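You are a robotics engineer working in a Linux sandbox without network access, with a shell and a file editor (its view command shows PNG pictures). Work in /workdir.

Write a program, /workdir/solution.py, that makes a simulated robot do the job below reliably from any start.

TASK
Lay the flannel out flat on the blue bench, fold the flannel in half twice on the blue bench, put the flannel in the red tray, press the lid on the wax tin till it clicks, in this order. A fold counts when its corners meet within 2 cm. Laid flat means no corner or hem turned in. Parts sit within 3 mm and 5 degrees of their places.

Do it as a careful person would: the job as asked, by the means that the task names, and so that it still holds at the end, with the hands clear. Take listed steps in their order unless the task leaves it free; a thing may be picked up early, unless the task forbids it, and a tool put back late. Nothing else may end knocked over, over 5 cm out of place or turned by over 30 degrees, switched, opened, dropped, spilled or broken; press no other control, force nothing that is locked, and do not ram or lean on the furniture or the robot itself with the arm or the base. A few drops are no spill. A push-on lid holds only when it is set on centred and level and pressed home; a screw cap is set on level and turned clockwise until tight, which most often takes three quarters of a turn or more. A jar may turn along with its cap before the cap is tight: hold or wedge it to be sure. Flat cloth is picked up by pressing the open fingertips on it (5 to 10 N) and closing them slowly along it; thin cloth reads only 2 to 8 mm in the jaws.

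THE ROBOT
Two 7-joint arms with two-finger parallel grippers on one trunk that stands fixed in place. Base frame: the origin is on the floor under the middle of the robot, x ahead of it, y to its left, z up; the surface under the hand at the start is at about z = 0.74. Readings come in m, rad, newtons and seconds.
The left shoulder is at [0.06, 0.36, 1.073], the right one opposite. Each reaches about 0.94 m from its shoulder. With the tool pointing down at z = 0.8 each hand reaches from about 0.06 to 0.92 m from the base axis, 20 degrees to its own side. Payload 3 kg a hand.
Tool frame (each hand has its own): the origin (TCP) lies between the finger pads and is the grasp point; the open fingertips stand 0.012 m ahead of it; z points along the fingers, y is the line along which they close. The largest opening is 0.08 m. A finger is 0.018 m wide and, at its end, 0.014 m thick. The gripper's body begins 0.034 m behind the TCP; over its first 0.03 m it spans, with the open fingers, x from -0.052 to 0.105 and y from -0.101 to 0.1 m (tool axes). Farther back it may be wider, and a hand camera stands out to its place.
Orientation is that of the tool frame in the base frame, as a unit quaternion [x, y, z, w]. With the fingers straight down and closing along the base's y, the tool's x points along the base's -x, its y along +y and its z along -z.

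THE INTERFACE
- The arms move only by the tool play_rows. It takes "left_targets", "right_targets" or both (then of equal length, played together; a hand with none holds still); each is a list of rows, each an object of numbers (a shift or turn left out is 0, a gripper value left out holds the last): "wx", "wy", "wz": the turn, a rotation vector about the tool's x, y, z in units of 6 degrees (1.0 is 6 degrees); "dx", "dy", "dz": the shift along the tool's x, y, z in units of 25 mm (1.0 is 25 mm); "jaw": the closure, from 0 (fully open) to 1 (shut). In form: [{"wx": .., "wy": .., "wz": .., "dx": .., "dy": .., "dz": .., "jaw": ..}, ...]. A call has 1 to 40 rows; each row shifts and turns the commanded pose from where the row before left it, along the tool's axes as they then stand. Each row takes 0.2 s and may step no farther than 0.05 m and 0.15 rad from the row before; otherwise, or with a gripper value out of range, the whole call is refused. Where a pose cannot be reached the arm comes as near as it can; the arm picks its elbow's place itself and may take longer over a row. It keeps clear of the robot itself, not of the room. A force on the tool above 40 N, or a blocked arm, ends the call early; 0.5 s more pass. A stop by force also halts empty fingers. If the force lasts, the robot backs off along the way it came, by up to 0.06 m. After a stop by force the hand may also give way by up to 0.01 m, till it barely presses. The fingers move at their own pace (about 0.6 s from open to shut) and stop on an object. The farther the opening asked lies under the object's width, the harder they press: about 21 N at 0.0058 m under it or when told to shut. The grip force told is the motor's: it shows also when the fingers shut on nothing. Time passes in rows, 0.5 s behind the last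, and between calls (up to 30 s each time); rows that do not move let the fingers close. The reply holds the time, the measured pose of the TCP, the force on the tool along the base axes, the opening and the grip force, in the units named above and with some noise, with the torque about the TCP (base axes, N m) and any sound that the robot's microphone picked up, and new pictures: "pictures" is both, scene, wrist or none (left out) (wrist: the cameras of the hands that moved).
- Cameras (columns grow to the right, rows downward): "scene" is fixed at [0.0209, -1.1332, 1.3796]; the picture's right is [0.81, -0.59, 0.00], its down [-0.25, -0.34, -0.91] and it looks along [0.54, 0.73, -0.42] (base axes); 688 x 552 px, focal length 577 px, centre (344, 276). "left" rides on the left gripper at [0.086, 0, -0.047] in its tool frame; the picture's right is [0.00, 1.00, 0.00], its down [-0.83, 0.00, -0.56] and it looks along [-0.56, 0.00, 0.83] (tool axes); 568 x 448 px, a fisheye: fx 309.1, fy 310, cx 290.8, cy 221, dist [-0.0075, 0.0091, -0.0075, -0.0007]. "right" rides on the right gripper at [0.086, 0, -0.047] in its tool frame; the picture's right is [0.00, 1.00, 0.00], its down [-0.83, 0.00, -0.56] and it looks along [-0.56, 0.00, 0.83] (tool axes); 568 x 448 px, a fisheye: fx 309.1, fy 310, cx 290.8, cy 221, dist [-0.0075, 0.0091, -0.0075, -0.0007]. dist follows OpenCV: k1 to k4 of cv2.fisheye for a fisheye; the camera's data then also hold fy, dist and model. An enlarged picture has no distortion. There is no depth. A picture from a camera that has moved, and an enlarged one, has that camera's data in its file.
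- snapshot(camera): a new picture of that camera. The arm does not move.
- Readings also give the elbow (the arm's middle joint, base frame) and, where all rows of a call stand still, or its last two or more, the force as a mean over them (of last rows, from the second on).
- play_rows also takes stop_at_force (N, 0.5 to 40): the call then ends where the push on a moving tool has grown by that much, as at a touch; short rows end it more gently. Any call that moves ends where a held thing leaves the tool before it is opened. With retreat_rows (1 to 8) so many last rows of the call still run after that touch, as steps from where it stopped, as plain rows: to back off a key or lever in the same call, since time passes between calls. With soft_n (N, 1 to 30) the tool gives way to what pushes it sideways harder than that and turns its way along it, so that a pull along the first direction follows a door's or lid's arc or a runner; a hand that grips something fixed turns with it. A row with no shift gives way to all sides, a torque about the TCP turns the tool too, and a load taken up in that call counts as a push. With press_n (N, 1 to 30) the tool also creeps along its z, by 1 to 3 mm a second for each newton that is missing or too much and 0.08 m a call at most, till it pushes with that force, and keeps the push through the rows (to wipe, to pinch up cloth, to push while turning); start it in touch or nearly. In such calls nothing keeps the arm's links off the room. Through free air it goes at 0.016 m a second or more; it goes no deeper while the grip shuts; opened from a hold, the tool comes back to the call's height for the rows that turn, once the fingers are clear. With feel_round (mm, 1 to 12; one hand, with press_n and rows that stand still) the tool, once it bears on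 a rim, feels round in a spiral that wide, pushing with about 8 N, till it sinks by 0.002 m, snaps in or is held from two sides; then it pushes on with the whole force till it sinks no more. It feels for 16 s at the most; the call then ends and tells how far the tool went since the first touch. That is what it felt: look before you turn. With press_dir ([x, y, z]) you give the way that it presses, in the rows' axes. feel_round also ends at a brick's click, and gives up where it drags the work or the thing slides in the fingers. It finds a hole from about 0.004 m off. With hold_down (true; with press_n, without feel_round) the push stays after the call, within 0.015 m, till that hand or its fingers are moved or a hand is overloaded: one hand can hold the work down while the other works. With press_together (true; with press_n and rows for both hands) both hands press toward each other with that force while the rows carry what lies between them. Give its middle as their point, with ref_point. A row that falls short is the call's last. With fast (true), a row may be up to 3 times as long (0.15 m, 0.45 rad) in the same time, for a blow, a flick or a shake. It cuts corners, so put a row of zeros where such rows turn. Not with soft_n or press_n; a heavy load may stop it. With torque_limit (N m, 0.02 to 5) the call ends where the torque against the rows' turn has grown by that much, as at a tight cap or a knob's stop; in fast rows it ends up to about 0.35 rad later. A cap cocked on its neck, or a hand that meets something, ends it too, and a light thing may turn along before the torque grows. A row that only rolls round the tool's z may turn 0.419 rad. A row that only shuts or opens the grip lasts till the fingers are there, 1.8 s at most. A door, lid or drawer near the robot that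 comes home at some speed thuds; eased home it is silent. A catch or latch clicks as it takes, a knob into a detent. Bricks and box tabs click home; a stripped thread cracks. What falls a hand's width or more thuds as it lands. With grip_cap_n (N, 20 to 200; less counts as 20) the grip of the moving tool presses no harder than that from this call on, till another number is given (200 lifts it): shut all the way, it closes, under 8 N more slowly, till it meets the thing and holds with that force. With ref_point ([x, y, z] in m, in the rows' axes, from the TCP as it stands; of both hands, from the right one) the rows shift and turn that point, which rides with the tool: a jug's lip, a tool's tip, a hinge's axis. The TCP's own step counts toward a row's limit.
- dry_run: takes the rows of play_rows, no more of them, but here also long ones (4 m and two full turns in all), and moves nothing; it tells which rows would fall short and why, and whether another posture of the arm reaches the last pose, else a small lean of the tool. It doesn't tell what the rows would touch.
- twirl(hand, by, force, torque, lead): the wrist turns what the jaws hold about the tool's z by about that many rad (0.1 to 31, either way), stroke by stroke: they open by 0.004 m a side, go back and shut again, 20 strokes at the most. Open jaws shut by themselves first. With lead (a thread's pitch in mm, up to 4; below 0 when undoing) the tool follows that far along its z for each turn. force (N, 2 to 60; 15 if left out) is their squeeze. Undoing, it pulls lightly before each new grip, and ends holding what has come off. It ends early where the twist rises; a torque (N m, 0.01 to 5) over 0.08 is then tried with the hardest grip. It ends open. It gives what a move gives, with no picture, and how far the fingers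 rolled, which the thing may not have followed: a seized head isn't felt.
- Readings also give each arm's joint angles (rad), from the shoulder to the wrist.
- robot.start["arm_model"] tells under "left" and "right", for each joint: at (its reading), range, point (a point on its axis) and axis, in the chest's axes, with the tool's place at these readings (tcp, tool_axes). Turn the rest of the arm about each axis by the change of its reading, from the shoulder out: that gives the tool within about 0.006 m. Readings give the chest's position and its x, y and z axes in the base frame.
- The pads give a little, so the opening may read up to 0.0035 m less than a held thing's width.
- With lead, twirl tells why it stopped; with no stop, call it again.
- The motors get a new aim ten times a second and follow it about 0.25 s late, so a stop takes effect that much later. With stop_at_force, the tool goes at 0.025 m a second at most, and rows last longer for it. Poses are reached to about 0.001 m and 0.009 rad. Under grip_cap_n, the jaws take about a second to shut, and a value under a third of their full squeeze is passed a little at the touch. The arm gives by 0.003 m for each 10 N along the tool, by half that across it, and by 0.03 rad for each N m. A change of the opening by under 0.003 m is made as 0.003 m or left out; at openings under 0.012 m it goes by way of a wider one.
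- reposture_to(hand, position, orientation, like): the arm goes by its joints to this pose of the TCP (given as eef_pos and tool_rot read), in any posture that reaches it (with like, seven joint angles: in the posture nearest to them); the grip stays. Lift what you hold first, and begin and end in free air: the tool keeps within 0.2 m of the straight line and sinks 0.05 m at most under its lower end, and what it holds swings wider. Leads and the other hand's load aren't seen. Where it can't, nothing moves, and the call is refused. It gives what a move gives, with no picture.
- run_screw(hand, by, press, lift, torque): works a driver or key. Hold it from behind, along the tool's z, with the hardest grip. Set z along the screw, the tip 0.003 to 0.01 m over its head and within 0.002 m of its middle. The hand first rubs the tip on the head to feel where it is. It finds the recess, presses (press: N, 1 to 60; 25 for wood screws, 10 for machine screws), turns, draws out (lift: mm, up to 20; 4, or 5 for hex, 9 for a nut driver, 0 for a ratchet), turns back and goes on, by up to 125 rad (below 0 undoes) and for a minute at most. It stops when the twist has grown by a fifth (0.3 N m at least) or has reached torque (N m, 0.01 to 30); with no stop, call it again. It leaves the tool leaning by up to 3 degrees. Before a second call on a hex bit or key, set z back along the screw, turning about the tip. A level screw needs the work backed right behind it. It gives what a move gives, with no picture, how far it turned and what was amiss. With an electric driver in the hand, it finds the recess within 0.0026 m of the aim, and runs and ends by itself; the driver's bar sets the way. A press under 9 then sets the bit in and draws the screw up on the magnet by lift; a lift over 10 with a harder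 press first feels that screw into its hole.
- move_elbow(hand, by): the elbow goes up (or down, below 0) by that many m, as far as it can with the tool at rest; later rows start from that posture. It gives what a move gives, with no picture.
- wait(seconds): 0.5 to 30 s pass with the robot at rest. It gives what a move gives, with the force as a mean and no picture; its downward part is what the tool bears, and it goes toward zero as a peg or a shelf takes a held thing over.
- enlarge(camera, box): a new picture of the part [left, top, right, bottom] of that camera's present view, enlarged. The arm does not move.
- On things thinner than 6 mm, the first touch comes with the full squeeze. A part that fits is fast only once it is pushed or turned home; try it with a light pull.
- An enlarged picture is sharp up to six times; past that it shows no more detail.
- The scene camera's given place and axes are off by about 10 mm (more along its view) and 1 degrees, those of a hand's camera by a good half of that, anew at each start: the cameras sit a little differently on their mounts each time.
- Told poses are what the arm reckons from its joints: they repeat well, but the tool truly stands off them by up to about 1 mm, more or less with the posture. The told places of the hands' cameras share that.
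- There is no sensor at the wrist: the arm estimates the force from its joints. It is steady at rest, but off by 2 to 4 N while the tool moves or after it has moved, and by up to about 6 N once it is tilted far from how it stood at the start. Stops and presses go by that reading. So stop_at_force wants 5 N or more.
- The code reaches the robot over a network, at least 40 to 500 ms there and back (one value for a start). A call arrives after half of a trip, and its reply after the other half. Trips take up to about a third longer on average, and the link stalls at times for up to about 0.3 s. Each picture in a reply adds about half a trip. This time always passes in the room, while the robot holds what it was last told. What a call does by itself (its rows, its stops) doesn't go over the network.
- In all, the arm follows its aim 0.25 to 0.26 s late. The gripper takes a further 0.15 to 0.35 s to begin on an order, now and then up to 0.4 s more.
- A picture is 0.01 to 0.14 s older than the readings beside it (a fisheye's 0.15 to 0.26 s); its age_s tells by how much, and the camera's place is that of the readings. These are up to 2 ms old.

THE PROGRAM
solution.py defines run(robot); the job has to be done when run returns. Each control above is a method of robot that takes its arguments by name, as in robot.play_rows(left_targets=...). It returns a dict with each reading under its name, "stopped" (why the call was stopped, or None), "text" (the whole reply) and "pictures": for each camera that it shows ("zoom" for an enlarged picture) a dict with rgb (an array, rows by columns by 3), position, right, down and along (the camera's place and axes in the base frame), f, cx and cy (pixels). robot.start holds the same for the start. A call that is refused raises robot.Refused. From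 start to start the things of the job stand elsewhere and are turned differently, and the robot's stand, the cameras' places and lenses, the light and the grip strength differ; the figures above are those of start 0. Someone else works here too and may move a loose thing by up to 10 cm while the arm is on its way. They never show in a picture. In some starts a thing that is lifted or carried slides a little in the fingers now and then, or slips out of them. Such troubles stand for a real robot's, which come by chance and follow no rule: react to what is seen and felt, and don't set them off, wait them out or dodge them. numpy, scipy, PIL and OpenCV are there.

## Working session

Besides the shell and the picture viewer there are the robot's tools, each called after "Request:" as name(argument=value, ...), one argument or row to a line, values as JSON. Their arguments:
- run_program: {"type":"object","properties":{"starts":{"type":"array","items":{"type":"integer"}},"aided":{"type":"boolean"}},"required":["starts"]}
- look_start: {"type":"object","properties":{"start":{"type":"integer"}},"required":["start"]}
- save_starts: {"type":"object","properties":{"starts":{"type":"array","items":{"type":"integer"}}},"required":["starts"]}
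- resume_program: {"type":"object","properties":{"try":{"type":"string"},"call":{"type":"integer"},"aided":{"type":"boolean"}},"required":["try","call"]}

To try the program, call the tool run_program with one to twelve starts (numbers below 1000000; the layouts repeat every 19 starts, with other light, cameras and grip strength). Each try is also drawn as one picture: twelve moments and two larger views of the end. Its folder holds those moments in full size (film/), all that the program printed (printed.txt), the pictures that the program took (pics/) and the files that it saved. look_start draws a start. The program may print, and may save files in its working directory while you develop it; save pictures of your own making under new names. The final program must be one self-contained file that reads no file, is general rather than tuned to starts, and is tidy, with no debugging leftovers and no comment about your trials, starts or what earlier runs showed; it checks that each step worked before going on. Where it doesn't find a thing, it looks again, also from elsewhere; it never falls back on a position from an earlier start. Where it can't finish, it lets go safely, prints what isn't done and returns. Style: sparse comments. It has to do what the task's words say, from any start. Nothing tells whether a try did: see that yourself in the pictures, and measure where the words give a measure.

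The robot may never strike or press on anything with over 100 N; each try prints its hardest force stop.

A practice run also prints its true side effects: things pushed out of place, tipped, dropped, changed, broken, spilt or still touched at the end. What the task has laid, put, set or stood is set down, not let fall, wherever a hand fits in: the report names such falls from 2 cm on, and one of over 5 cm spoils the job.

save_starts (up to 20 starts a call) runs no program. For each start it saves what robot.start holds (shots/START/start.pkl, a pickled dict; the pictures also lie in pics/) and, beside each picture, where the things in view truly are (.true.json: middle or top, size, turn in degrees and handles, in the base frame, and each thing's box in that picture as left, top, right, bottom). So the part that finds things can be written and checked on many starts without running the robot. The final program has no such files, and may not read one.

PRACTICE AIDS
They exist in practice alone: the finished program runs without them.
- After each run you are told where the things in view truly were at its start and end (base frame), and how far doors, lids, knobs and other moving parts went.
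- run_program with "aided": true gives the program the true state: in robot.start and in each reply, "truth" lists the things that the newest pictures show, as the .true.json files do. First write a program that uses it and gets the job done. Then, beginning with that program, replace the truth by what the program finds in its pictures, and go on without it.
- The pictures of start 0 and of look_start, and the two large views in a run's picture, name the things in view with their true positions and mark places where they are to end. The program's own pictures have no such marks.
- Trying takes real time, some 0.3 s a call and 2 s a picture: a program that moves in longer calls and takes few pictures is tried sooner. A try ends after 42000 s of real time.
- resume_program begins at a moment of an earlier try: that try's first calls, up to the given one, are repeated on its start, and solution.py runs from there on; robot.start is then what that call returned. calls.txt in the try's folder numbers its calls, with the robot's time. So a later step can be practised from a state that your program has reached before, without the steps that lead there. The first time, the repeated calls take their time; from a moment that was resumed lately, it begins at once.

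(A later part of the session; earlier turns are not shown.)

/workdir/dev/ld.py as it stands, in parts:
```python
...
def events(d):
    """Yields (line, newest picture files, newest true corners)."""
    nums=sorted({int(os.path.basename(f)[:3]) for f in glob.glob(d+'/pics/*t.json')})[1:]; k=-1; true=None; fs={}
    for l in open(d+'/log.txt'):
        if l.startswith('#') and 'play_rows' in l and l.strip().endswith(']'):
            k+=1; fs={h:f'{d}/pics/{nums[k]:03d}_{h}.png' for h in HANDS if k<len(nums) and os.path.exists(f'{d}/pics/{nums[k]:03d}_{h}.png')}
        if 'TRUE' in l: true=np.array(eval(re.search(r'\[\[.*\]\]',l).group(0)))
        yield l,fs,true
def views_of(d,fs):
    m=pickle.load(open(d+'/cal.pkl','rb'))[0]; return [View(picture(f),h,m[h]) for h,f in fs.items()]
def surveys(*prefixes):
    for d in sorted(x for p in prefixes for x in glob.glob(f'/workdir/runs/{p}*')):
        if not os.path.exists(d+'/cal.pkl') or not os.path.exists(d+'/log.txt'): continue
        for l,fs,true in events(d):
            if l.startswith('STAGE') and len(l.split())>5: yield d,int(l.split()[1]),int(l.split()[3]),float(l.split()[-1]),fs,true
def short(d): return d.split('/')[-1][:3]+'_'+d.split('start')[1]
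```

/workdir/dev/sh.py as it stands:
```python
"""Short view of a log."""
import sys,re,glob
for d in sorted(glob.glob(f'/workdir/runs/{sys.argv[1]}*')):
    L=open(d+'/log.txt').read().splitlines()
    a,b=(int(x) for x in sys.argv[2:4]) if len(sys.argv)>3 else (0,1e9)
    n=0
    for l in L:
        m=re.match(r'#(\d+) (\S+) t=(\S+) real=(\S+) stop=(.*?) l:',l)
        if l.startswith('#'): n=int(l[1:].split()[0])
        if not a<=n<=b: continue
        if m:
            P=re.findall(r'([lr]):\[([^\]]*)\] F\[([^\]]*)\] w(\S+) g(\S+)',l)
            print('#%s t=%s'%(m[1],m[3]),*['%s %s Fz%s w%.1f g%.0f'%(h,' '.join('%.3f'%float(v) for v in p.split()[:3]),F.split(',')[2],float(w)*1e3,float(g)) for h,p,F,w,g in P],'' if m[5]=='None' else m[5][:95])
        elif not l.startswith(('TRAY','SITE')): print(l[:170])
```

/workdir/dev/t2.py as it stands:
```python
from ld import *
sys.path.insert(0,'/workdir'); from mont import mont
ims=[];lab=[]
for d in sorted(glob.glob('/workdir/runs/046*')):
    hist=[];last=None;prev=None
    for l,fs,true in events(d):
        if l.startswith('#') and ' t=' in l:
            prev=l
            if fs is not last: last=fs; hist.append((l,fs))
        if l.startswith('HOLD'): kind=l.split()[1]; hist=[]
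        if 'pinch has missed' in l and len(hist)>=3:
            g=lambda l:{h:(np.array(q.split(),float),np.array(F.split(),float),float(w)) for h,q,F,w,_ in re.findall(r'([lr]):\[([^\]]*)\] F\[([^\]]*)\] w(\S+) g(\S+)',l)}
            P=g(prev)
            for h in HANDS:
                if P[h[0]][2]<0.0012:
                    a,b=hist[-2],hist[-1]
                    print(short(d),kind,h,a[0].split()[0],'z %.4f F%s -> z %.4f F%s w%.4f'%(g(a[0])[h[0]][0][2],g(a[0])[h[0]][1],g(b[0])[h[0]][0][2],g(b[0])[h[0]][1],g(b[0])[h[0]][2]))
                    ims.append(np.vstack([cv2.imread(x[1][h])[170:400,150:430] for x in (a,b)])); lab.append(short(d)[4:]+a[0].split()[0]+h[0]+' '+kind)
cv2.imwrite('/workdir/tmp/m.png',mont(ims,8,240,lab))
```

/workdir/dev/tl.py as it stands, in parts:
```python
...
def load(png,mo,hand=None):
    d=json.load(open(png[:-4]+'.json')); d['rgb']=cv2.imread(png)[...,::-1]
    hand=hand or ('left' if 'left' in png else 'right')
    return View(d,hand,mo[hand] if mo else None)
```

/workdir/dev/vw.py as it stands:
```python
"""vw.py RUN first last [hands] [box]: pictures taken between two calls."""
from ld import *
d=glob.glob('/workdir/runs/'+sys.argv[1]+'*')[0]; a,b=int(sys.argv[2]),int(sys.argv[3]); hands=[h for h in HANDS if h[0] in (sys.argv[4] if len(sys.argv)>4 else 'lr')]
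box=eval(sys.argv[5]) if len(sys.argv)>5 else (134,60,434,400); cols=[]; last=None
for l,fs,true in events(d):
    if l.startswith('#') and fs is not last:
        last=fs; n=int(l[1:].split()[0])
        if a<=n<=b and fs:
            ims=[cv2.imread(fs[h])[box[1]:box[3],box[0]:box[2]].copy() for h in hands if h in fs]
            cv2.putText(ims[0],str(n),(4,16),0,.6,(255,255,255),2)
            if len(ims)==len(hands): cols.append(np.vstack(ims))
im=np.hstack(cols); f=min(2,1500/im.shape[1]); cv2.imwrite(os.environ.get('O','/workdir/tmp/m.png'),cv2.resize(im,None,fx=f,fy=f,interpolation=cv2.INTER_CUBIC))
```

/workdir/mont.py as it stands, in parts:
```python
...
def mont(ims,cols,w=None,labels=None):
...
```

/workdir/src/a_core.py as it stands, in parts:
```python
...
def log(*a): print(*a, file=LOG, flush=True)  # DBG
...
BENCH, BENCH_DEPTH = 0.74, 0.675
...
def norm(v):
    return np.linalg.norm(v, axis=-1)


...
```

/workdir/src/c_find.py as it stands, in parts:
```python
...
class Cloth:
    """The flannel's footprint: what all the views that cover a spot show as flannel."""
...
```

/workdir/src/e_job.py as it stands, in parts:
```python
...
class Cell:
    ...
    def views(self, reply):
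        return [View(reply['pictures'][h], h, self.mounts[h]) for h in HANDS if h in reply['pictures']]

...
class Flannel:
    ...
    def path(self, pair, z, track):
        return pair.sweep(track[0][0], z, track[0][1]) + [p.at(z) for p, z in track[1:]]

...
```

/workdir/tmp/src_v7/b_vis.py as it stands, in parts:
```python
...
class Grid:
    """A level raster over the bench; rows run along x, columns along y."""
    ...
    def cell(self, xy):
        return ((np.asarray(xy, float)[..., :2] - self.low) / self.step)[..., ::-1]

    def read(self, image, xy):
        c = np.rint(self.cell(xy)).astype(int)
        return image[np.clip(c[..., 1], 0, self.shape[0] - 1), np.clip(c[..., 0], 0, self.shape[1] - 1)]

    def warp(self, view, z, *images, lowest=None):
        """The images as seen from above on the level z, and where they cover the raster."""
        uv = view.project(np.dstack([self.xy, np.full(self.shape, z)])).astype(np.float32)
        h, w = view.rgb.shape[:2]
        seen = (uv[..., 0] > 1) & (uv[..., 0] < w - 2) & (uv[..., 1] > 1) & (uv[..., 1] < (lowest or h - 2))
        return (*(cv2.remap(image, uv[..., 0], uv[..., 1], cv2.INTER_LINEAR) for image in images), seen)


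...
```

View /workdir/tmp/m.png

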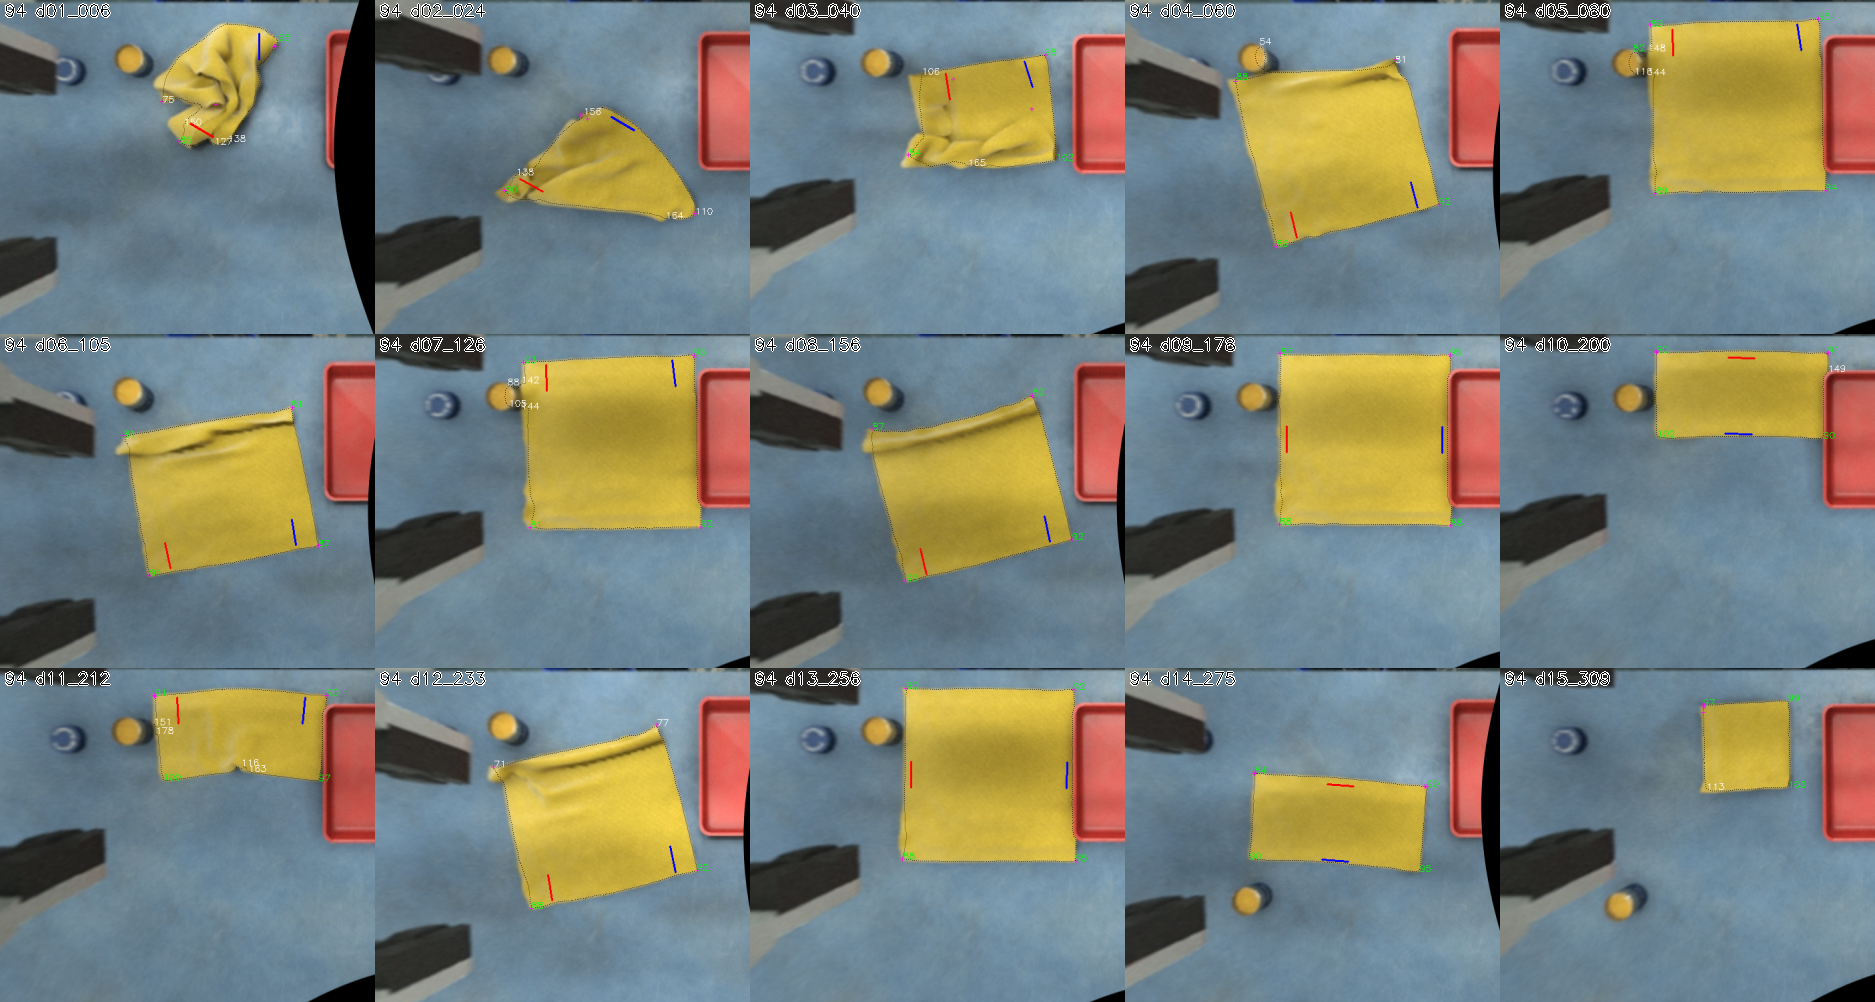

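```bash
cd /workdir/dev; sed -i "s/np.array(F.split(),float)/np.array(F.split(','),float)/" t2.py; python3 t2.py; cd ..; python3 dev/pm.py 046 | tail -14 | cut -c1-200
```

```text
046_76 rim right #70 z 0.7556 F[-0.8 -1.9  6.1] -> z 0.7559 F[-1.3  1.   4.9] w0.0000
046_76 rim right #84 z 0.7548 F[-0.5 -2.4  7.4] -> z 0.7552 F[-0.7 -1.2  5.2] w0.0000
046_76 rim right #98 z 0.7552 F[ 1.3 -2.8  5.9] -> z 0.7553 F[ 2.6 -0.6  5.1] w0.0000
046_76 hem left #180 z 0.7541 F[2.6 1.6 4.7] -> z 0.7541 F[1.7 1.7 3.7] w0.0000
046_80 rim left #13 z 0.7538 F[-0.3  1.4  7.3] -> z 0.7539 F[0.1 0.4 6.9] w0.0008
046_82 hem left #225 z 0.7542 F[-2.   0.5  6.8] -> z 0.7544 F[-1.3 -2.2  5.7] w0.0000
046_82 shake left #236 z 0.7540 F[-2.5  0.2  7.4] -> z 0.7538 F[-2.2 -1.3  7.2] w0.0000
046_85 rim right #12 z 0.7545 F[ 1.6 -1.2  4.8] -> z 0.7547 F[1.9 0.8 7.8] w0.0000
046_85 fold left #263 z 0.7537 F[-0.5  1.3  7.4] -> z 0.7535 F[0.2 0.1 7.5] w0.0000
046_88 rim right #46 z 0.7539 F[ 0.4 -1.8  7.3] -> z 0.7540 F[-1.2  0.   7.6] w0.0000
046_89 rim left #115 z 0.7553 F[1.2 0.5 6.1] -> z 0.7558 F[1.1 0.4 5.2] w0.0000
046_89 rim left #226 z 0.7567 F[1.6 0.1 7.2] -> z 0.7570 F[ 1.8 -1.2  5.9] w0.0000
046_89 rim right #256 z 0.7542 F[ 0.4 -0.1  5.6] -> z 0.7542 F[-1.2  1.   4.9] w0.0000
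046_90 shake left #11 z 0.7545 F[-0.9  1.8  7.2] -> z 0.7546 F[-0.9  2.2  7.8] w0.0000
046_93 hem right #147 z 0.7537 F[-0.9 -0.7  7.6] -> z 0.7541 F[-0.4 -0.7  7.3] w0.0000
046_94 fold left #205 z 0.7546 F[0.5 2.  8.3] -> z 0.7547 F[0.2 0.8 6.5] w0.0000
046_93 #148 hem        r xy 0.50 -0.11 yaw 46 z -0.3 Fz 7.6 w 45| closed z 0.1 F [-0. -1.  7.] w 0.0 | up w 0.0 
046_94 #206 fold 1     l xy 0.44 -0.02 yaw -182 z 0.6 Fz 8.3 w 45| closed z 0.7 F [0. 1. 6.] w 0.0 | up w 0.0 

fold 0 28 1
fold 1 13 1
hem 60 3
rim 127 10
shake left 4 2
shake right 12 0
stow 9 0
whole 42 0
whole again 2 0
good Fz before [4.  6.  6.8 7.6 9.1] after [2.5 5.5 6.6 8.  9.4] z [-0.8 -0.2  0.2  1.2  4.5]
miss Fz before [4.8 6.1 7.2 7.4 7.7] after [4.6 5.2 6.1 7.2 7.8] z [-0.3  0.   0.2  0.8  1.8]
```

View /workdir/tmp/m.png

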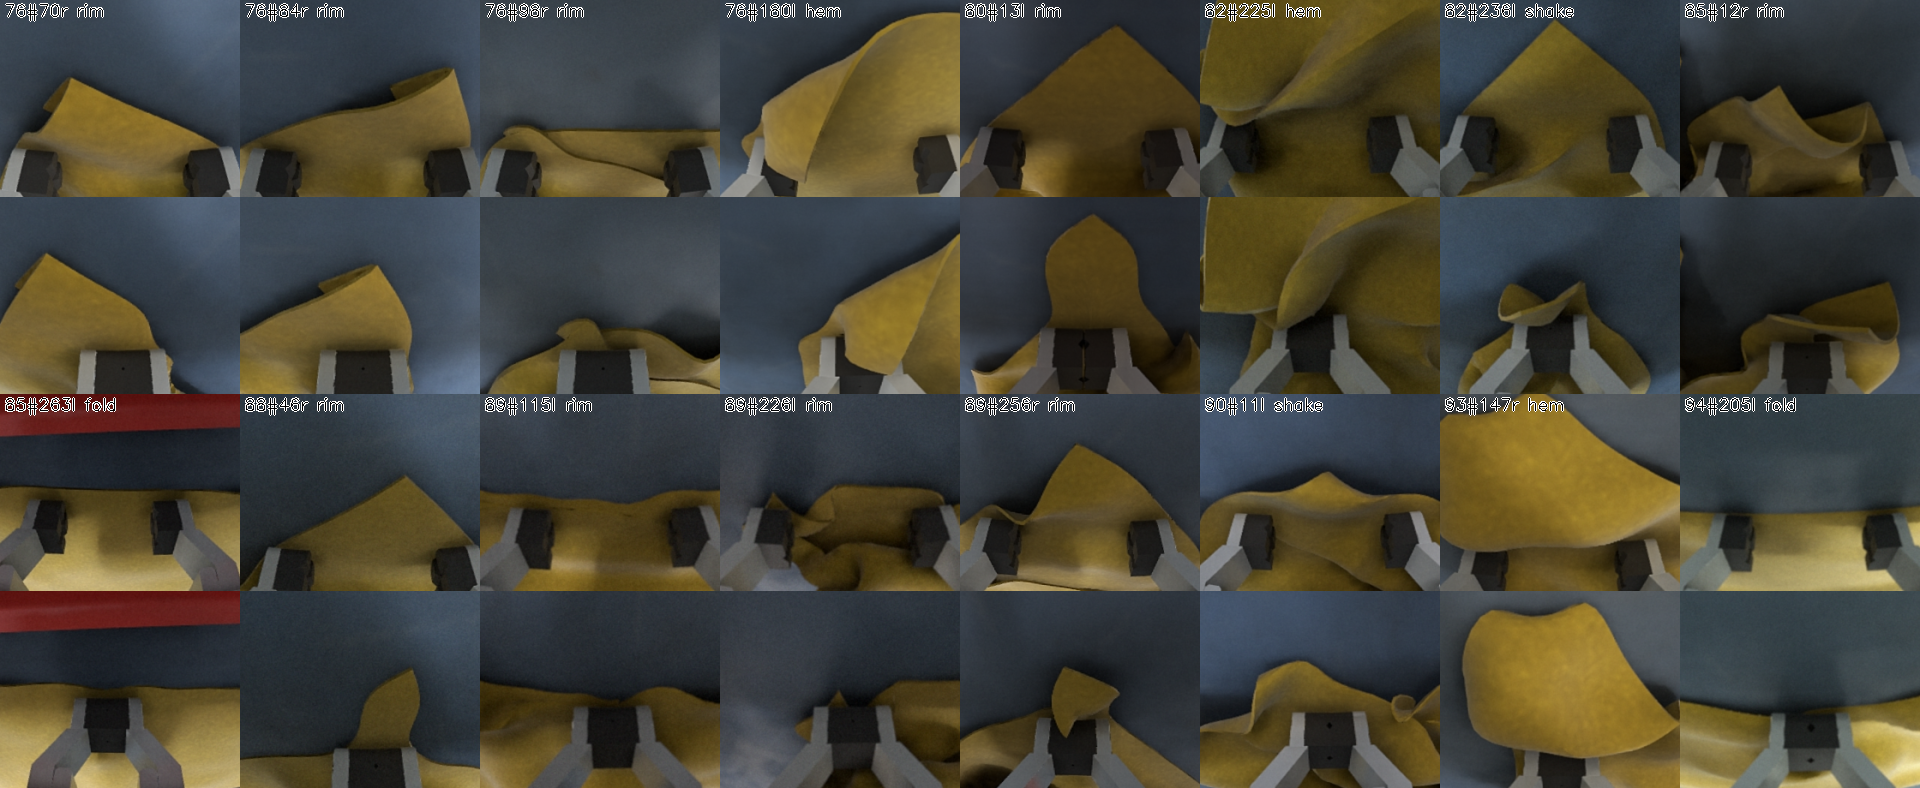

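```bash
cd /workdir/dev; cat > st.py <<'E'
from ld import *
sys.path.insert(0,'/workdir'); from mont import mont
def relief(cloth,step=0.0015):
    g=Grid(cloth.grid.low,cloth.grid.low+np.array(cloth.grid.shape)*0.001,step)
    lights=[np.log(v.rgb[...,:2].astype(np.float32).sum(2)+20) for v in cloth.views]
    zs=np.arange(0,0.06,0.001); S=[]
    for z in zs:
        f=[]
        for v,l in zip(cloth.views,lights):
            a,_=g.warp(v,BENCH+z,l); a=cv2.GaussianBlur(a,(0,0),0.6)-cv2.GaussianBlur(a,(0,0),3); f.append(np.clip(a,-0.02,0.02))
        G=lambda a:cv2.GaussianBlur(a,(0,0),4)
        S.append(G(f[0]*f[1])/np.sqrt(G(f[0]**2)*G(f[1]**2)+1e-12))
    S=np.array(S); return g,zs[S.argmax(0)],S.max(0),S,zs
if __name__=='__main__':
  ims=[];lab=[]
  for d,st,call,area,fs,true in list(surveys('046_start89'))[:6]+list(surveys('046_start93'))[:6]:
    c=Cloth(views_of(d,fs),BENCH+0.002); t=time.time(); g,h,q,_,_=relief(c); print(time.time()-t)
    a=g.warp(c.views[1],BENCH+0.002,c.views[1].rgb)[0][...,::-1]
    b=cv2.applyColorMap(np.uint8(np.clip(h/0.03,0,1)*255),cv2.COLORMAP_JET); b=(b*np.clip(q*2,0,1)[...,None]).astype(np.uint8)
    b=b.copy(); [cv2.circle(b,tuple(int(x) for x in g.cell(p)),0,(255,255,255)) for p in c.line[::3]]
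    ims.append(np.hstack([a,b])); lab.append(short(d)+' %d'%call)
  cv2.imwrite('/workdir/tmp/m.png',mont(ims,3,600,lab))
E
python3 st.py | tail -2
```

```text
0.27338457107543945
0.4584472179412842
```

View /workdir/tmp/m.png

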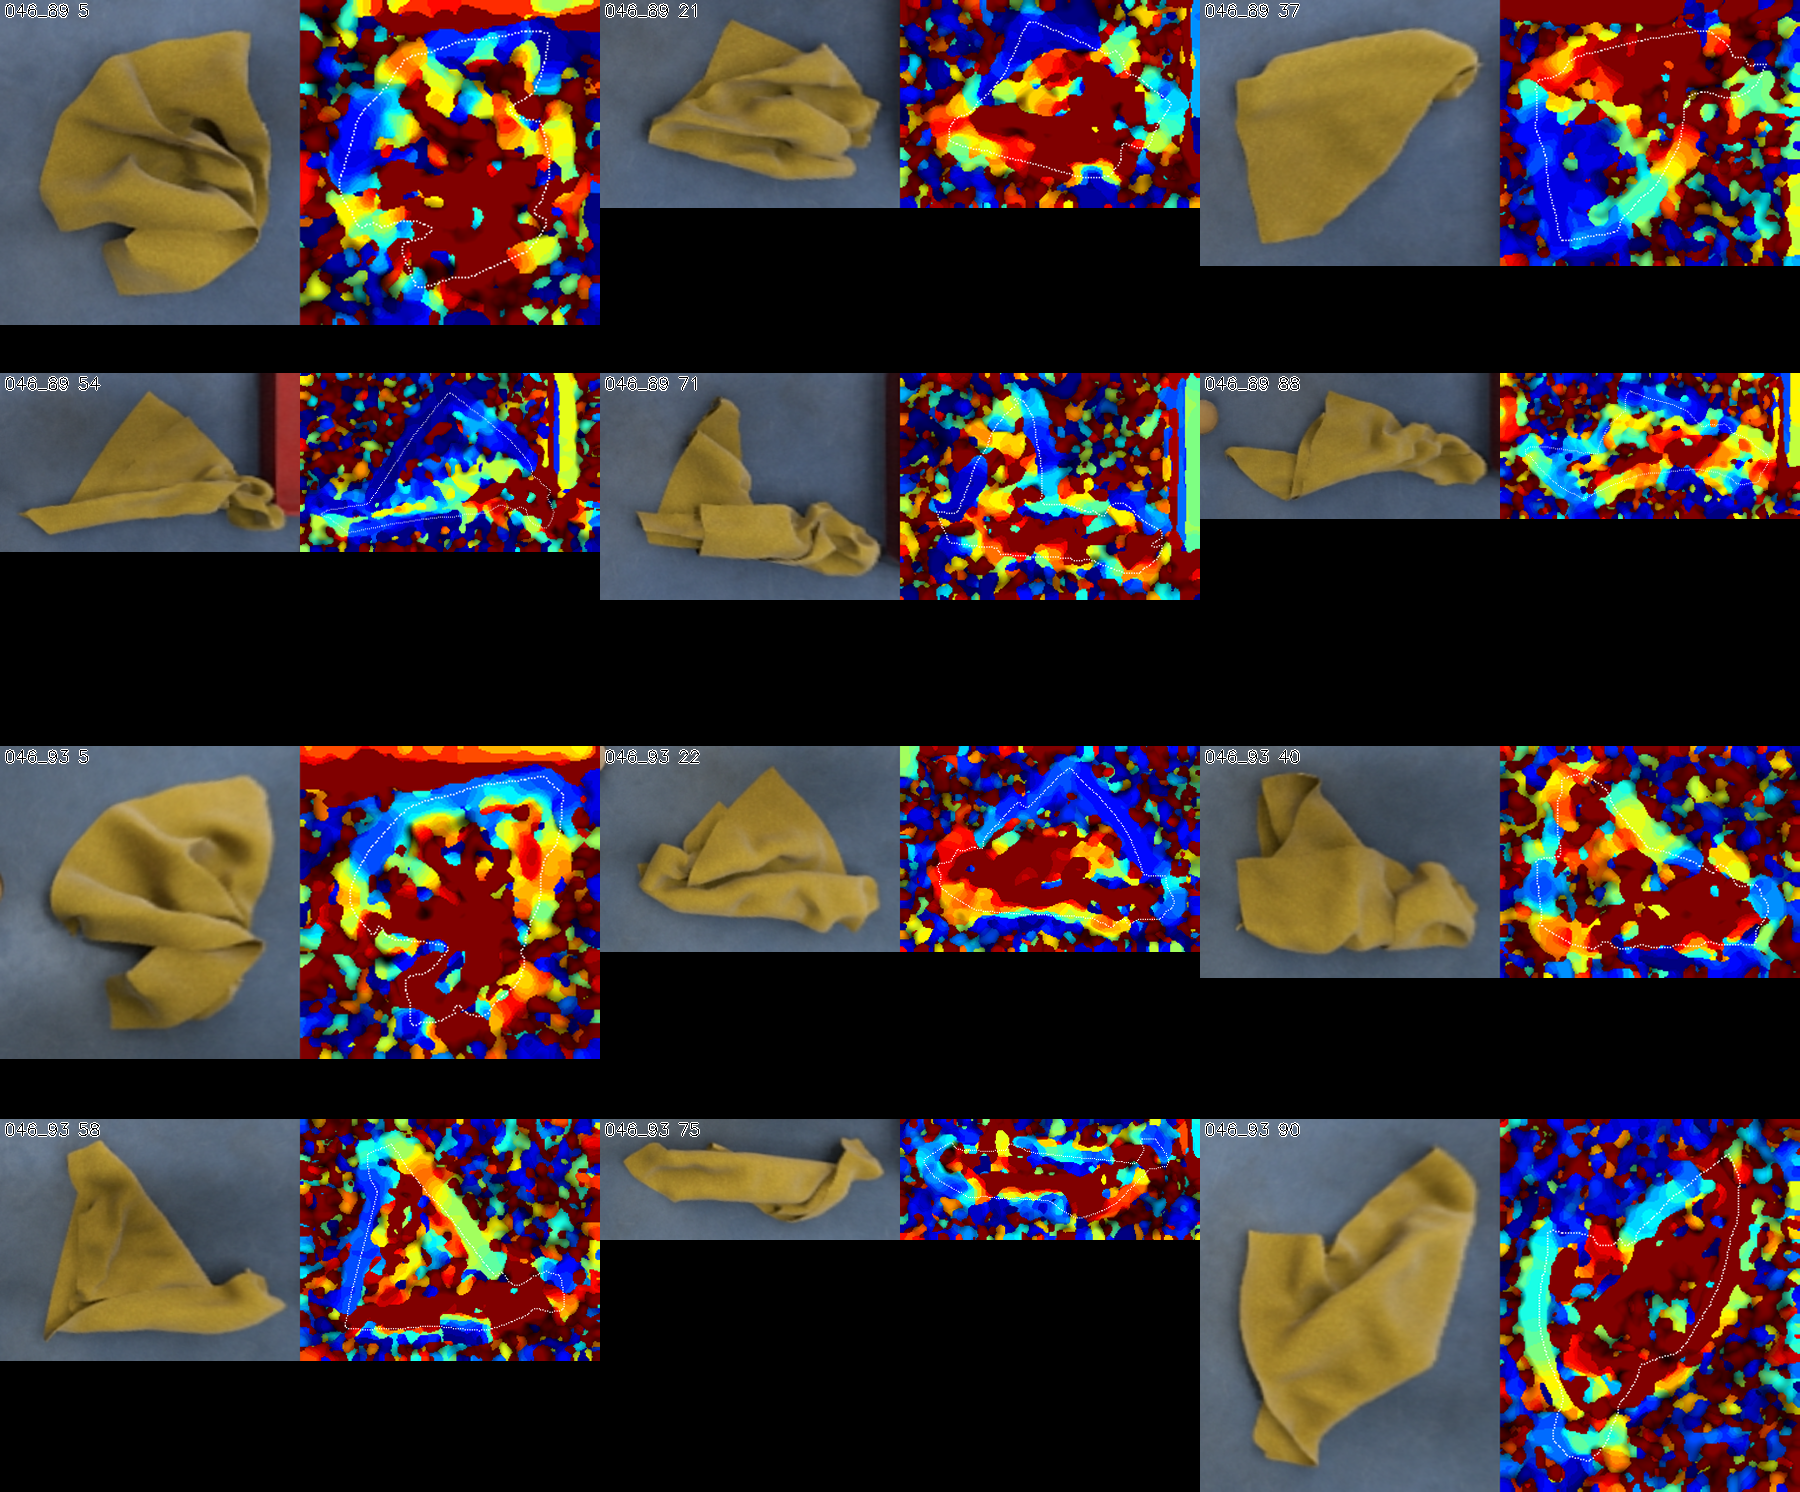

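```bash
cd /workdir/dev; cat > st2.py <<'E'
from st import *
R=[]
for d in sorted(x for p in ('043','044','045','046') for x in glob.glob(f'/workdir/runs/{p}*')):
    if not os.path.exists(d+'/cal.pkl'): continue
    cur=None;w=None
    for l,fs,true in events(d):
        if l.startswith('STAGE') and len(l.split())>5:
            p=l.split()
            if cur and cur.get('kind') in('rim','hem','whole') and 'w' in cur: cur['after']=float(p[5]); R.append(cur)
            cur=dict(d=d,call=int(p[3]),before=float(p[5]),fs=fs,true=true)
        if not cur: continue
        if l.startswith('HOLD'):
            cur['kind']=l.split()[1]; a=re.findall(r'array\(\[([^\]]*)\]',l)
            if len(a)>=4: cur['g']=np.array([np.array(x.split(','),float) for x in a[:4]]).reshape(2,2,2)
        if l.startswith('#') and ' t=' in l:
            P=re.findall(r'([lr]):\[([^\]]*)\] F\[([^\]]*)\] w(\S+) g(\S+)',l); w=[float(x[3]) for x in P]; xy=[np.array(x[1].split(),float)[:3] for x in P]
            if 'xy' not in cur and max(w)<0.014: cur['xy']=xy
        if l.startswith('TAUT'): cur['w']=w; cur['T']=float(l.split()[1])
R=[r for r in R if r['before']<0.8 and 'xy' in r]
for r in R:
    c=Cloth(views_of(r['d'],r['fs']),BENCH+0.002); g,h,q,S,zs=relief(c); r['grid']=(g.low,g.step,g.shape); r['S']=S.astype(np.float16); r['line']=c.line
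    r['tips']=[(t.point,t.square,t.angle) for t in c.tips]
    if norm(r['g'][0,0]-r['xy'][0][:2])+norm(r['g'][1,0]-r['xy'][1][:2])>norm(r['g'][1,0]-r['xy'][0][:2])+norm(r['g'][0,0]-r['xy'][1][:2]): r['g']=r['g'][::-1]
pickle.dump(R,open('/workdir/tmp/st.pkl','wb')); print(len(R))
E
time python3 st2.py
cat > st3.py <<'E'
from ld import *
from scipy.stats import spearmanr, mannwhitneyu
R=pickle.load(open('/workdir/tmp/st.pkl','rb'))
F={};Y=[];K=[]
for r in R:
    low,step,shape=r['grid']; g=Grid(low,low+(np.array(shape)-.5)*step,step); S=r['S'].astype(np.float32); h=S.argmax(0)*1.0
    r['f']={}
    for i in range(2):
        spot,cl=r['g'][i]; near=r['line'][norm(r['line']-spot)<norm(r['line']-spot).min()+0.025]
        seg=spot+np.linspace(-.025,.025,11)[:,None]*cl
        lowS=S[1:7].max(0); hi=S[10:].max(0)
        f=dict(hline=-np.minimum(g.read(h,near),30).mean(),hmed=-np.median(g.read(h,near)),hseg=-np.minimum(g.read(h,seg),30).mean(),low=g.read(lowS,near).mean(),lowseg=g.read(lowS,seg).mean(),
               ratio=g.read(lowS-hi,near).mean(),ratioseg=g.read(lowS-hi,seg).mean(),
               square=float(any(s and norm(p-spot)<0.07 for p,s,a in r['tips'])),true=-(norm(r['true'][:,:2]-spot).min()),z=-r['xy'][i][2])
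        for k,v in f.items(): F.setdefault(k,[]).append(v); r['f'].setdefault(k,[]).append(v)
        Y.append(r['w'][i]<0.0035); K.append(r['kind']=='rim')
Y=np.array(Y);K=np.array(K); rim=[r for r in R if r['kind']=='rim' and r['before']<0.5]
print(K.sum(),Y[K].mean(),len(rim))
for k,v in F.items():
    v=np.array(v); print('%9s AUC %.2f'%(k,mannwhitneyu(v[K&Y],v[K&~Y])[0]/(K&Y).sum()/(K&~Y).sum()),'| outcome rho mean %.2f min %.2f max %.2f'%tuple(spearmanr([f(r['f'][k]) for r in rim],[r['after'] for r in rim])[0] for f in (np.mean,min,max)))
print('apart',spearmanr([norm(r['g'][0,0]-r['g'][1,0]) for r in rim],[r['after'] for r in rim])[0],'before',spearmanr([r['before'] for r in rim],[r['after'] for r in rim])[0],'T',spearmanr([r['T'] for r in rim],[r['after'] for r in rim])[0],'w',spearmanr([sum(r['w']) for r in rim],[r['after'] for r in rim])[0])
for r in sorted(rim,key=lambda r:sum(r['f']['hline'])): print('%.0f/%.0f:%.0f'%(*-np.array(r['f']['hline']),100*r['after']),end='  ')
E
python3 st3.py
```

```text
130
184 0.6413043478260869 84
    hline AUC 0.76 | outcome rho mean 0.19 min 0.28 max 0.05
     hmed AUC 0.74 | outcome rho mean 0.20 min 0.29 max -0.04
     hseg AUC 0.71 | outcome rho mean 0.15 min 0.10 max 0.14
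      low AUC 0.72 | outcome rho mean 0.10 min 0.21 max -0.01
   lowseg AUC 0.68 | outcome rho mean 0.19 min 0.14 max 0.12
    ratio AUC 0.69 | outcome rho mean 0.02 min 0.10 max -0.02
 ratioseg AUC 0.72 | outcome rho mean 0.12 min 0.11 max 0.06
   square AUC 0.55 | outcome rho mean -0.04 min -0.01 max -0.07
     true AUC 0.52 | outcome rho mean 0.07 min 0.10 max -0.02
        z AUC 0.75 | outcome rho mean 0.29 min 0.29 max 0.15
apart 0.26936586651391264 before 0.3075614785700618 T 0.25189852453429984 w -0.5213297232789854
30/22:32  28/23:31  22/26:36  26/23:37  18/26:32  26/16:33  23/18:30  14/27:26  29/12:31  14/26:43  20/21:32  23/17:26  16/24:80  27/12:21  15/23:72  16/22:41  26/11:23  27/11:23  16/21:54  29/8:33  23/13:54  26/9:34  17/18:29  18/17:38  18/16:78  20/14:23  25/9:31  18/16:47  20/14:42  22/11:23  7/26:33  16/16:72  23/9:25  19/13:38  15/17:30  20/12:27  22/9:41  29/1:60  20/10:52  21/9:26  17/14:57  25/5:32  13/17:46  25/4:20  17/12:31  16/13:24  8/20:44  11/16:22  9/18:71  20/6:43  21/6:43  15/11:24  17/9:43  20/7:46  8/18:41  24/2:22  5/21:40  6/19:47  9/16:65  18/6:30  10/14:57  6/18:35  11/12:57  22/1:31  8/15:27  8/14:72  4/17:30  17/3:43  15/5:47  2/17:32  14/5:27  9/10:25  10/9:51  6/13:32  15/3:30  15/3:19  4/13:60  4/12:50  13/2:56  12/3:70  7/7:63  4/8:78  4/8:34  8/2:40  
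real	1m1.087s
user	0m59.220s
sys	0m2.047s
```

```bash
cd /workdir/dev; cat >> st3.py <<'E'
print()
def feats(r):
    h=-np.array(r['f']['hline'])/1000; ap=norm(r['g'][0,0]-r['g'][1,0])
    return dict(hsum=h.sum(),hmax=h.max(),apart=ap,before=r['before'],square=sum(r['f']['square']),inside=sum(norm(r['line']-s).min() for s in r['g'][:,0]),first=float(r['call']<8))
for names in (['hsum','apart','before','square','first'],['hmax','apart','before','square','inside','first'],['hsum','apart','square'],['hmax','apart']):
    X=np.array([[1]+[feats(r)[k] for k in names] for r in rim]); y=np.array([r['after'] for r in rim])
    b=np.linalg.lstsq(X,y,rcond=None)[0]; s=np.std(y-X@b); se=s*np.sqrt(np.diag(np.linalg.inv(X.T@X)))
    print('sd %.3f/%.3f'%(s,y.std()),*['%s %.2f±%.2f'%a for a in zip(['c']+names,b,se)])
E
python3 st3.py | tail -4
```

```text
sd 0.135/0.155 c -0.06±0.16 hsum 0.15±1.98 apart 0.72±0.45 before 1.06±0.28 square -0.02±0.02 first 0.04±0.04
sd 0.133/0.155 c 0.15±0.18 hmax -5.77±3.36 apart 0.60±0.45 before 0.86±0.27 square -0.03±0.03 inside -0.00±2.07 first 0.06±0.04
sd 0.147/0.155 c 0.33±0.13 hsum -2.92±1.87 apart 0.93±0.45 square -0.02±0.02
sd 0.144/0.155 c 0.37±0.12 hmax -7.17±3.00 apart 0.87±0.44
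```

```bash
cd /workdir/dev; cat >> st3.py <<'E'
for r in sorted([r for r in R if r['kind']!='rim' or r['before']>=0.5],key=lambda r:r['before']):
    low,step,shape=r['grid']; g=Grid(low,low+(np.array(shape)-.5)*step,step); h=r['S'].astype(np.float32).argmax(0)
    a,b=r['g'][:,0]; ia,ib=(norm(r['line']-p).argmin() for p in (a,b)); n=len(r['line'])
    idx=np.arange(ia,ia+(ib-ia)%n)%n if (ib-ia)%n<n/2 else np.arange(ib,ib+(ia-ib)%n)%n
    print(short(r['d']),r['call'],r['kind'],'%.2f -> %.2f'%(r['before'],r['after']),'h %.0f/%.0f between %.0f'%(*-np.array(r['f']['hline']),np.median(g.read(h,r['line'][idx]))),'w',np.round(np.array(r['w'])*1e3),'apart %.2f T %.2f'%(norm(a-b),r['T']))
E
python3 st3.py | tail -46
```

```text
045_75 87 hem 0.25 -> 0.36 h 20/19 between 23 w [4. 3.] apart 0.18 T 0.22
046_89 88 hem 0.27 -> 0.41 h 15/8 between 6 w [3. 5.] apart 0.15 T 0.20
046_82 176 hem 0.32 -> 0.48 h 17/19 between 22 w [3. 4.] apart 0.21 T 0.25
046_76 41 whole 0.33 -> 0.39 h 22/16 between 18 w [4. 3.] apart 0.24 T 0.25
045_58 108 hem 0.39 -> 1.00 h 6/3 between 14 w [3. 2.] apart 0.17 T 0.25
045_58 20 hem 0.40 -> 0.87 h 10/2 between 1 w [2. 3.] apart 0.18 T 0.22
045_66 98 hem 0.40 -> 0.56 h 13/15 between 22 w [5. 2.] apart 0.18 T 0.25
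046_78 58 hem 0.40 -> 0.97 h 10/9 between 8 w [2. 2.] apart 0.17 T 0.19
045_59 115 hem 0.41 -> 0.93 h 2/15 between 15 w [2. 2.] apart 0.16 T 0.23
045_60 186 hem 0.41 -> 0.48 h 10/8 between 9 w [4. 2.] apart 0.18 T 0.25
045_61 42 hem 0.41 -> 0.56 h 4/12 between 4 w [3. 4.] apart 0.19 T 0.19
046_93 232 hem 0.42 -> 1.01 h 8/22 between 24 w [2. 2.] apart 0.19 T 0.26
045_61 137 hem 0.43 -> 0.72 h 13/6 between 5 w [3. 3.] apart 0.18 T 0.21
045_66 197 hem 0.43 -> 0.55 h 19/13 between 16 w [2. 2.] apart 0.25 T 0.32
045_66 162 hem 0.44 -> 0.47 h 18/4 between 4 w [2. 3.] apart 0.18 T 0.20
046_80 206 hem 0.46 -> 0.56 h 18/3 between 4 w [4. 2.] apart 0.18 T 0.19
046_94 39 hem 0.47 -> 0.95 h 4/9 between 2 w [2. 2.] apart 0.16 T 0.24
046_82 196 hem 0.48 -> 0.39 h 9/4 between 6 w [3. 2.] apart 0.16 T 0.17
046_94 211 whole 0.49 -> 0.87 h 3/14 between 1 w [2. 2.] apart 0.25 T 0.26
046_79 37 rim 0.50 -> 0.46 h 6/16 between 18 w [2. 3.] apart 0.26 T 0.38
045_59 37 rim 0.51 -> 0.60 h 1/1 between 1 w [2. 3.] apart 0.27 T 0.36
045_63 155 hem 0.51 -> 1.02 h 24/4 between 4 w [2. 2.] apart 0.24 T 0.25
045_74 125 whole 0.51 -> 1.02 h 10/6 between 2 w [2. 2.] apart 0.25 T 0.26
045_66 130 rim 0.53 -> 0.26 h 9/6 between 8 w [2. 2.] apart 0.23 T 0.41
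045_63 19 hem 0.54 -> 0.88 h 22/2 between 1 w [2. 2.] apart 0.18 T 0.21
046_93 109 rim 0.54 -> 0.43 h 15/11 between 8 w [2. 3.] apart 0.26 T 0.36
045_73 62 whole 0.56 -> 0.99 h 2/5 between 2 w [2. 2.] apart 0.24 T 0.25
046_80 226 hem 0.56 -> 0.76 h 8/14 between 3 w [2. 2.] apart 0.21 T 0.22
046_89 201 rim 0.57 -> 0.27 h 10/6 between 10 w [3. 3.] apart 0.26 T 0.38
046_90 101 rim 0.57 -> 0.75 h 5/12 between 7 w [2. 3.] apart 0.24 T 0.24
046_93 169 whole 0.57 -> 1.01 h 8/8 between 6 w [2. 2.] apart 0.23 T 0.24
045_59 54 hem 0.60 -> 0.98 h 11/3 between 3 w [2. 2.] apart 0.17 T 0.18
045_66 36 hem 0.60 -> 1.02 h 4/8 between 5 w [2. 3.] apart 0.24 T 0.24
046_92 27 hem 0.60 -> 0.94 h 14/6 between 10 w [2. 2.] apart 0.21 T 0.22
046_82 21 hem 0.65 -> 0.98 h 13/17 between 1 w [2. 2.] apart 0.19 T 0.21
046_90 138 hem 0.68 -> 0.95 h 5/4 between 1 w [3. 2.] apart 0.18 T 0.25
045_74 70 rim 0.70 -> 0.83 h 8/5 between 5 w [4. 3.] apart 0.27 T 0.29
046_79 72 hem 0.71 -> 0.88 h 6/11 between 5 w [2. 2.] apart 0.16 T 0.17
045_60 52 hem 0.72 -> 0.99 h 3/1 between 0 w [2. 2.] apart 0.23 T 0.24
046_80 36 hem 0.72 -> 0.72 h 14/7 between 13 w [17. 18.] apart 0.16 T 0.45
046_80 64 hem 0.72 -> 0.87 h 14/13 between 9 w [2. 3.] apart 0.22 T 0.24
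045_61 168 hem 0.74 -> 0.99 h 10/4 between 5 w [2. 2.] apart 0.23 T 0.23
046_90 121 rim 0.75 -> 0.68 h 10/19 between 17 w [3. 3.] apart 0.23 T 0.21
046_80 246 whole 0.76 -> 0.99 h 2/9 between 3 w [2. 2.] apart 0.25 T 0.25
046_76 186 hem 0.77 -> 0.97 h 10/6 between 3 w [2. 2.] apart 0.21 T 0.22
046_88 119 whole 0.78 -> 0.92 h 3/3 between 0 w [2. 2.] apart 0.24 T 0.25
```

```bash
cd /workdir; python3 dev/sh.py 046_start80 138 150 | cut -c1-190; python3 dev/sh.py 046_start82 94 108 | cut -c1-190; cd dev; O=/workdir/tmp/a.png python3 vw.py 046_start80 138 156 r; O=/workdir/tmp/b.png python3 vw.py 046_start82 92 108 r; python3 -c "
import cv2,numpy as np
a,b=cv2.imread('/workdir/tmp/a.png'),cv2.imread('/workdir/tmp/b.png'); w=max(a.shape[1],b.shape[1])
cv2.imwrite('/workdir/tmp/m.png',np.vstack([np.pad(x,((0,0),(0,w-x.shape[1]),(0,0))) for x in (a,b)]))"
```

```text
#138 t=291.7 l 0.463 -0.079 0.776 Fz 1.0 w3.6 g21 r 0.318 -0.085 0.840 Fz 0.2 w44.5 g0 
FIRST 0.0036 0.0025
#139 t=292.9 l 0.465 -0.080 0.794 Fz -1.0 w3.6 g22 r 0.319 -0.084 0.768 Fz 0.3 w44.5 g0 
#140 t=293.8 l 0.465 -0.079 0.809 Fz 0.3 w3.6 g21 r 0.318 -0.085 0.769 Fz -0.7 w44.5 g0 
#141 t=294.8 l 0.464 -0.079 0.809 Fz 0.5 w3.6 g22 r 0.319 -0.085 0.769 Fz -0.7 w44.5 g0 
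    TRUE [[0.332, 0.073, 0.742], [0.337, -0.23, 0.744], [0.351, -0.239, 0.75], [0.33, 0.065, 0.741]] 0.43 0.813
#142 t=299.0 l 0.464 -0.079 0.809 Fz 0.5 w3.6 g22 r 0.319 -0.085 0.769 Fz -0.6 w13.2 g17 
#143 t=300.3 l 0.465 -0.079 0.767 Fz 1.9 w3.6 g22 r 0.318 -0.084 0.764 Fz 1.1 w13.2 g18 
#144 t=301.4 l 0.464 -0.080 0.757 Fz 0.8 w3.6 g22 r 0.318 -0.084 0.758 Fz 1.7 w13.2 g18 
#145 t=302.8 l 0.464 -0.079 0.757 Fz 0.8 w3.6 g22 r 0.319 -0.083 0.756 Fz 2.8 w13.4 g18 
#146 t=304.1 l 0.464 -0.079 0.757 Fz 0.8 w3.6 g22 r 0.319 -0.084 0.755 Fz 5.3 w13.4 g18 
    TORQUE [-0.06, -0.06, 0.09] [-0.08, -0.1, 0.02]
#147 t=305.0 l 0.464 -0.079 0.757 Fz 0.8 w3.6 g21 r 0.319 -0.084 0.755 Fz 5.3 w13.4 g18 
    TORQUE [-0.04, -0.06, 0.08] [-0.07, -0.1, 0.02]
#148 t=306.3 l 0.464 -0.080 0.813 Fz -0.9 w3.6 g22 r 0.319 -0.084 0.812 Fz -0.4 w13.4 g18 
LAYERS left 0.0036 0.0134 0.0025
#149 t=308.0 l 0.465 -0.079 0.955 Fz -0.7 w3.6 g21 r 0.319 -0.084 0.954 Fz 0.5 w13.2 g18 
#150 t=312.2 l 0.222 0.048 0.953 Fz -1.0 w3.4 g21 r 0.222 -0.097 0.954 Fz 0.4 w12.6 g19 
#94 t=213.7 l 0.566 0.051 0.766 Fz 0.3 w44.7 g0 r 0.585 -0.082 0.766 Fz 2.0 w45.2 g0 
#95 t=215.1 l 0.564 0.050 0.755 Fz 3.8 w45.0 g0 r 0.586 -0.082 0.757 Fz 8.7 w45.5 g0 
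    TORQUE [0.11, -0.03, 0.1] [-0.19, 0.2, -0.01]
#96 t=216.4 l 0.564 0.050 0.755 Fz 5.1 w44.7 g0 r 0.586 -0.082 0.758 Fz 4.7 w45.5 g0 
    TORQUE [0.19, 0.02, 0.1] [-0.12, 0.13, -0.06]
#97 t=218.8 l 0.552 0.049 0.755 Fz 3.3 w17.5 g2 r 0.573 -0.084 0.758 Fz 4.8 w17.3 g2 
    TORQUE [0.24, -0.06, -0.13] [0.16, 0.19, 0.0]
#98 t=219.8 l 0.552 0.049 0.755 Fz 3.0 w17.5 g1 r 0.573 -0.084 0.758 Fz 4.5 w17.3 g2 
    TORQUE [0.25, -0.07, -0.14] [0.15, 0.19, 0.0]
    TRUE [[0.443, -0.119, 0.741], [0.436, -0.117, 0.741], [0.435, -0.118, 0.743], [0.439, -0.119, 0.748]] 0.24 0.76
#99 t=221.0 l 0.552 0.049 0.762 Fz -0.9 w17.0 g0 r 0.572 -0.085 0.763 Fz -0.4 w16.8 g0 
#100 t=222.9 l 0.551 0.049 0.763 Fz -0.3 w11.0 g0 r 0.572 -0.085 0.763 Fz -0.2 w12.7 g15 
#101 t=224.9 l 0.552 0.049 0.763 Fz 1.2 w4.5 g22 r 0.572 -0.085 0.764 Fz 0.8 w12.3 g18 
#102 t=227.5 l 0.453 0.034 0.943 Fz 0.5 w4.3 g22 r 0.473 -0.099 0.944 Fz 0.8 w12.3 g18 
CREASE 0.0043 0.0123 0.0025
#103 t=230.4 l 0.391 0.295 0.944 Fz 0.7 w4.3 g21 r 0.392 0.162 0.945 Fz 0.6 w12.3 g18 
    TRUE [[0.415, 0.15, 0.78], [0.406, 0.22, 0.741], [0.402, 0.208, 0.741], [0.383, 0.14, 0.798]] 0.1 0.946
#104 t=235.2 l 0.594 0.295 0.771 Fz 0.2 w4.3 g21 r 0.593 0.161 0.771 Fz 0.5 w12.3 g18 
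#105 t=236.1 l 0.594 0.295 0.771 Fz -0.1 w4.3 g22 r 0.593 0.161 0.771 Fz 0.3 w12.3 g18 
    TRUE [[0.447, 0.152, 0.745], [0.431, 0.224, 0.777], [0.436, 0.202, 0.777], [0.457, 0.152, 0.747]] 0.26 0.78
#106 t=243.4 l 0.606 0.295 0.771 Fz -0.3 w29.7 g0 r 0.602 0.161 0.770 Fz 0.7 w30.2 g0 
#107 t=245.4 l 0.628 0.295 0.763 Fz 0.6 w29.7 g0 r 0.624 0.161 0.763 Fz 1.4 w30.2 g0 
#108 t=246.5 l 0.628 0.295 0.822 Fz -0.5 w29.7 g0 r 0.624 0.161 0.822 Fz 0.6 w30.2 g0 
```

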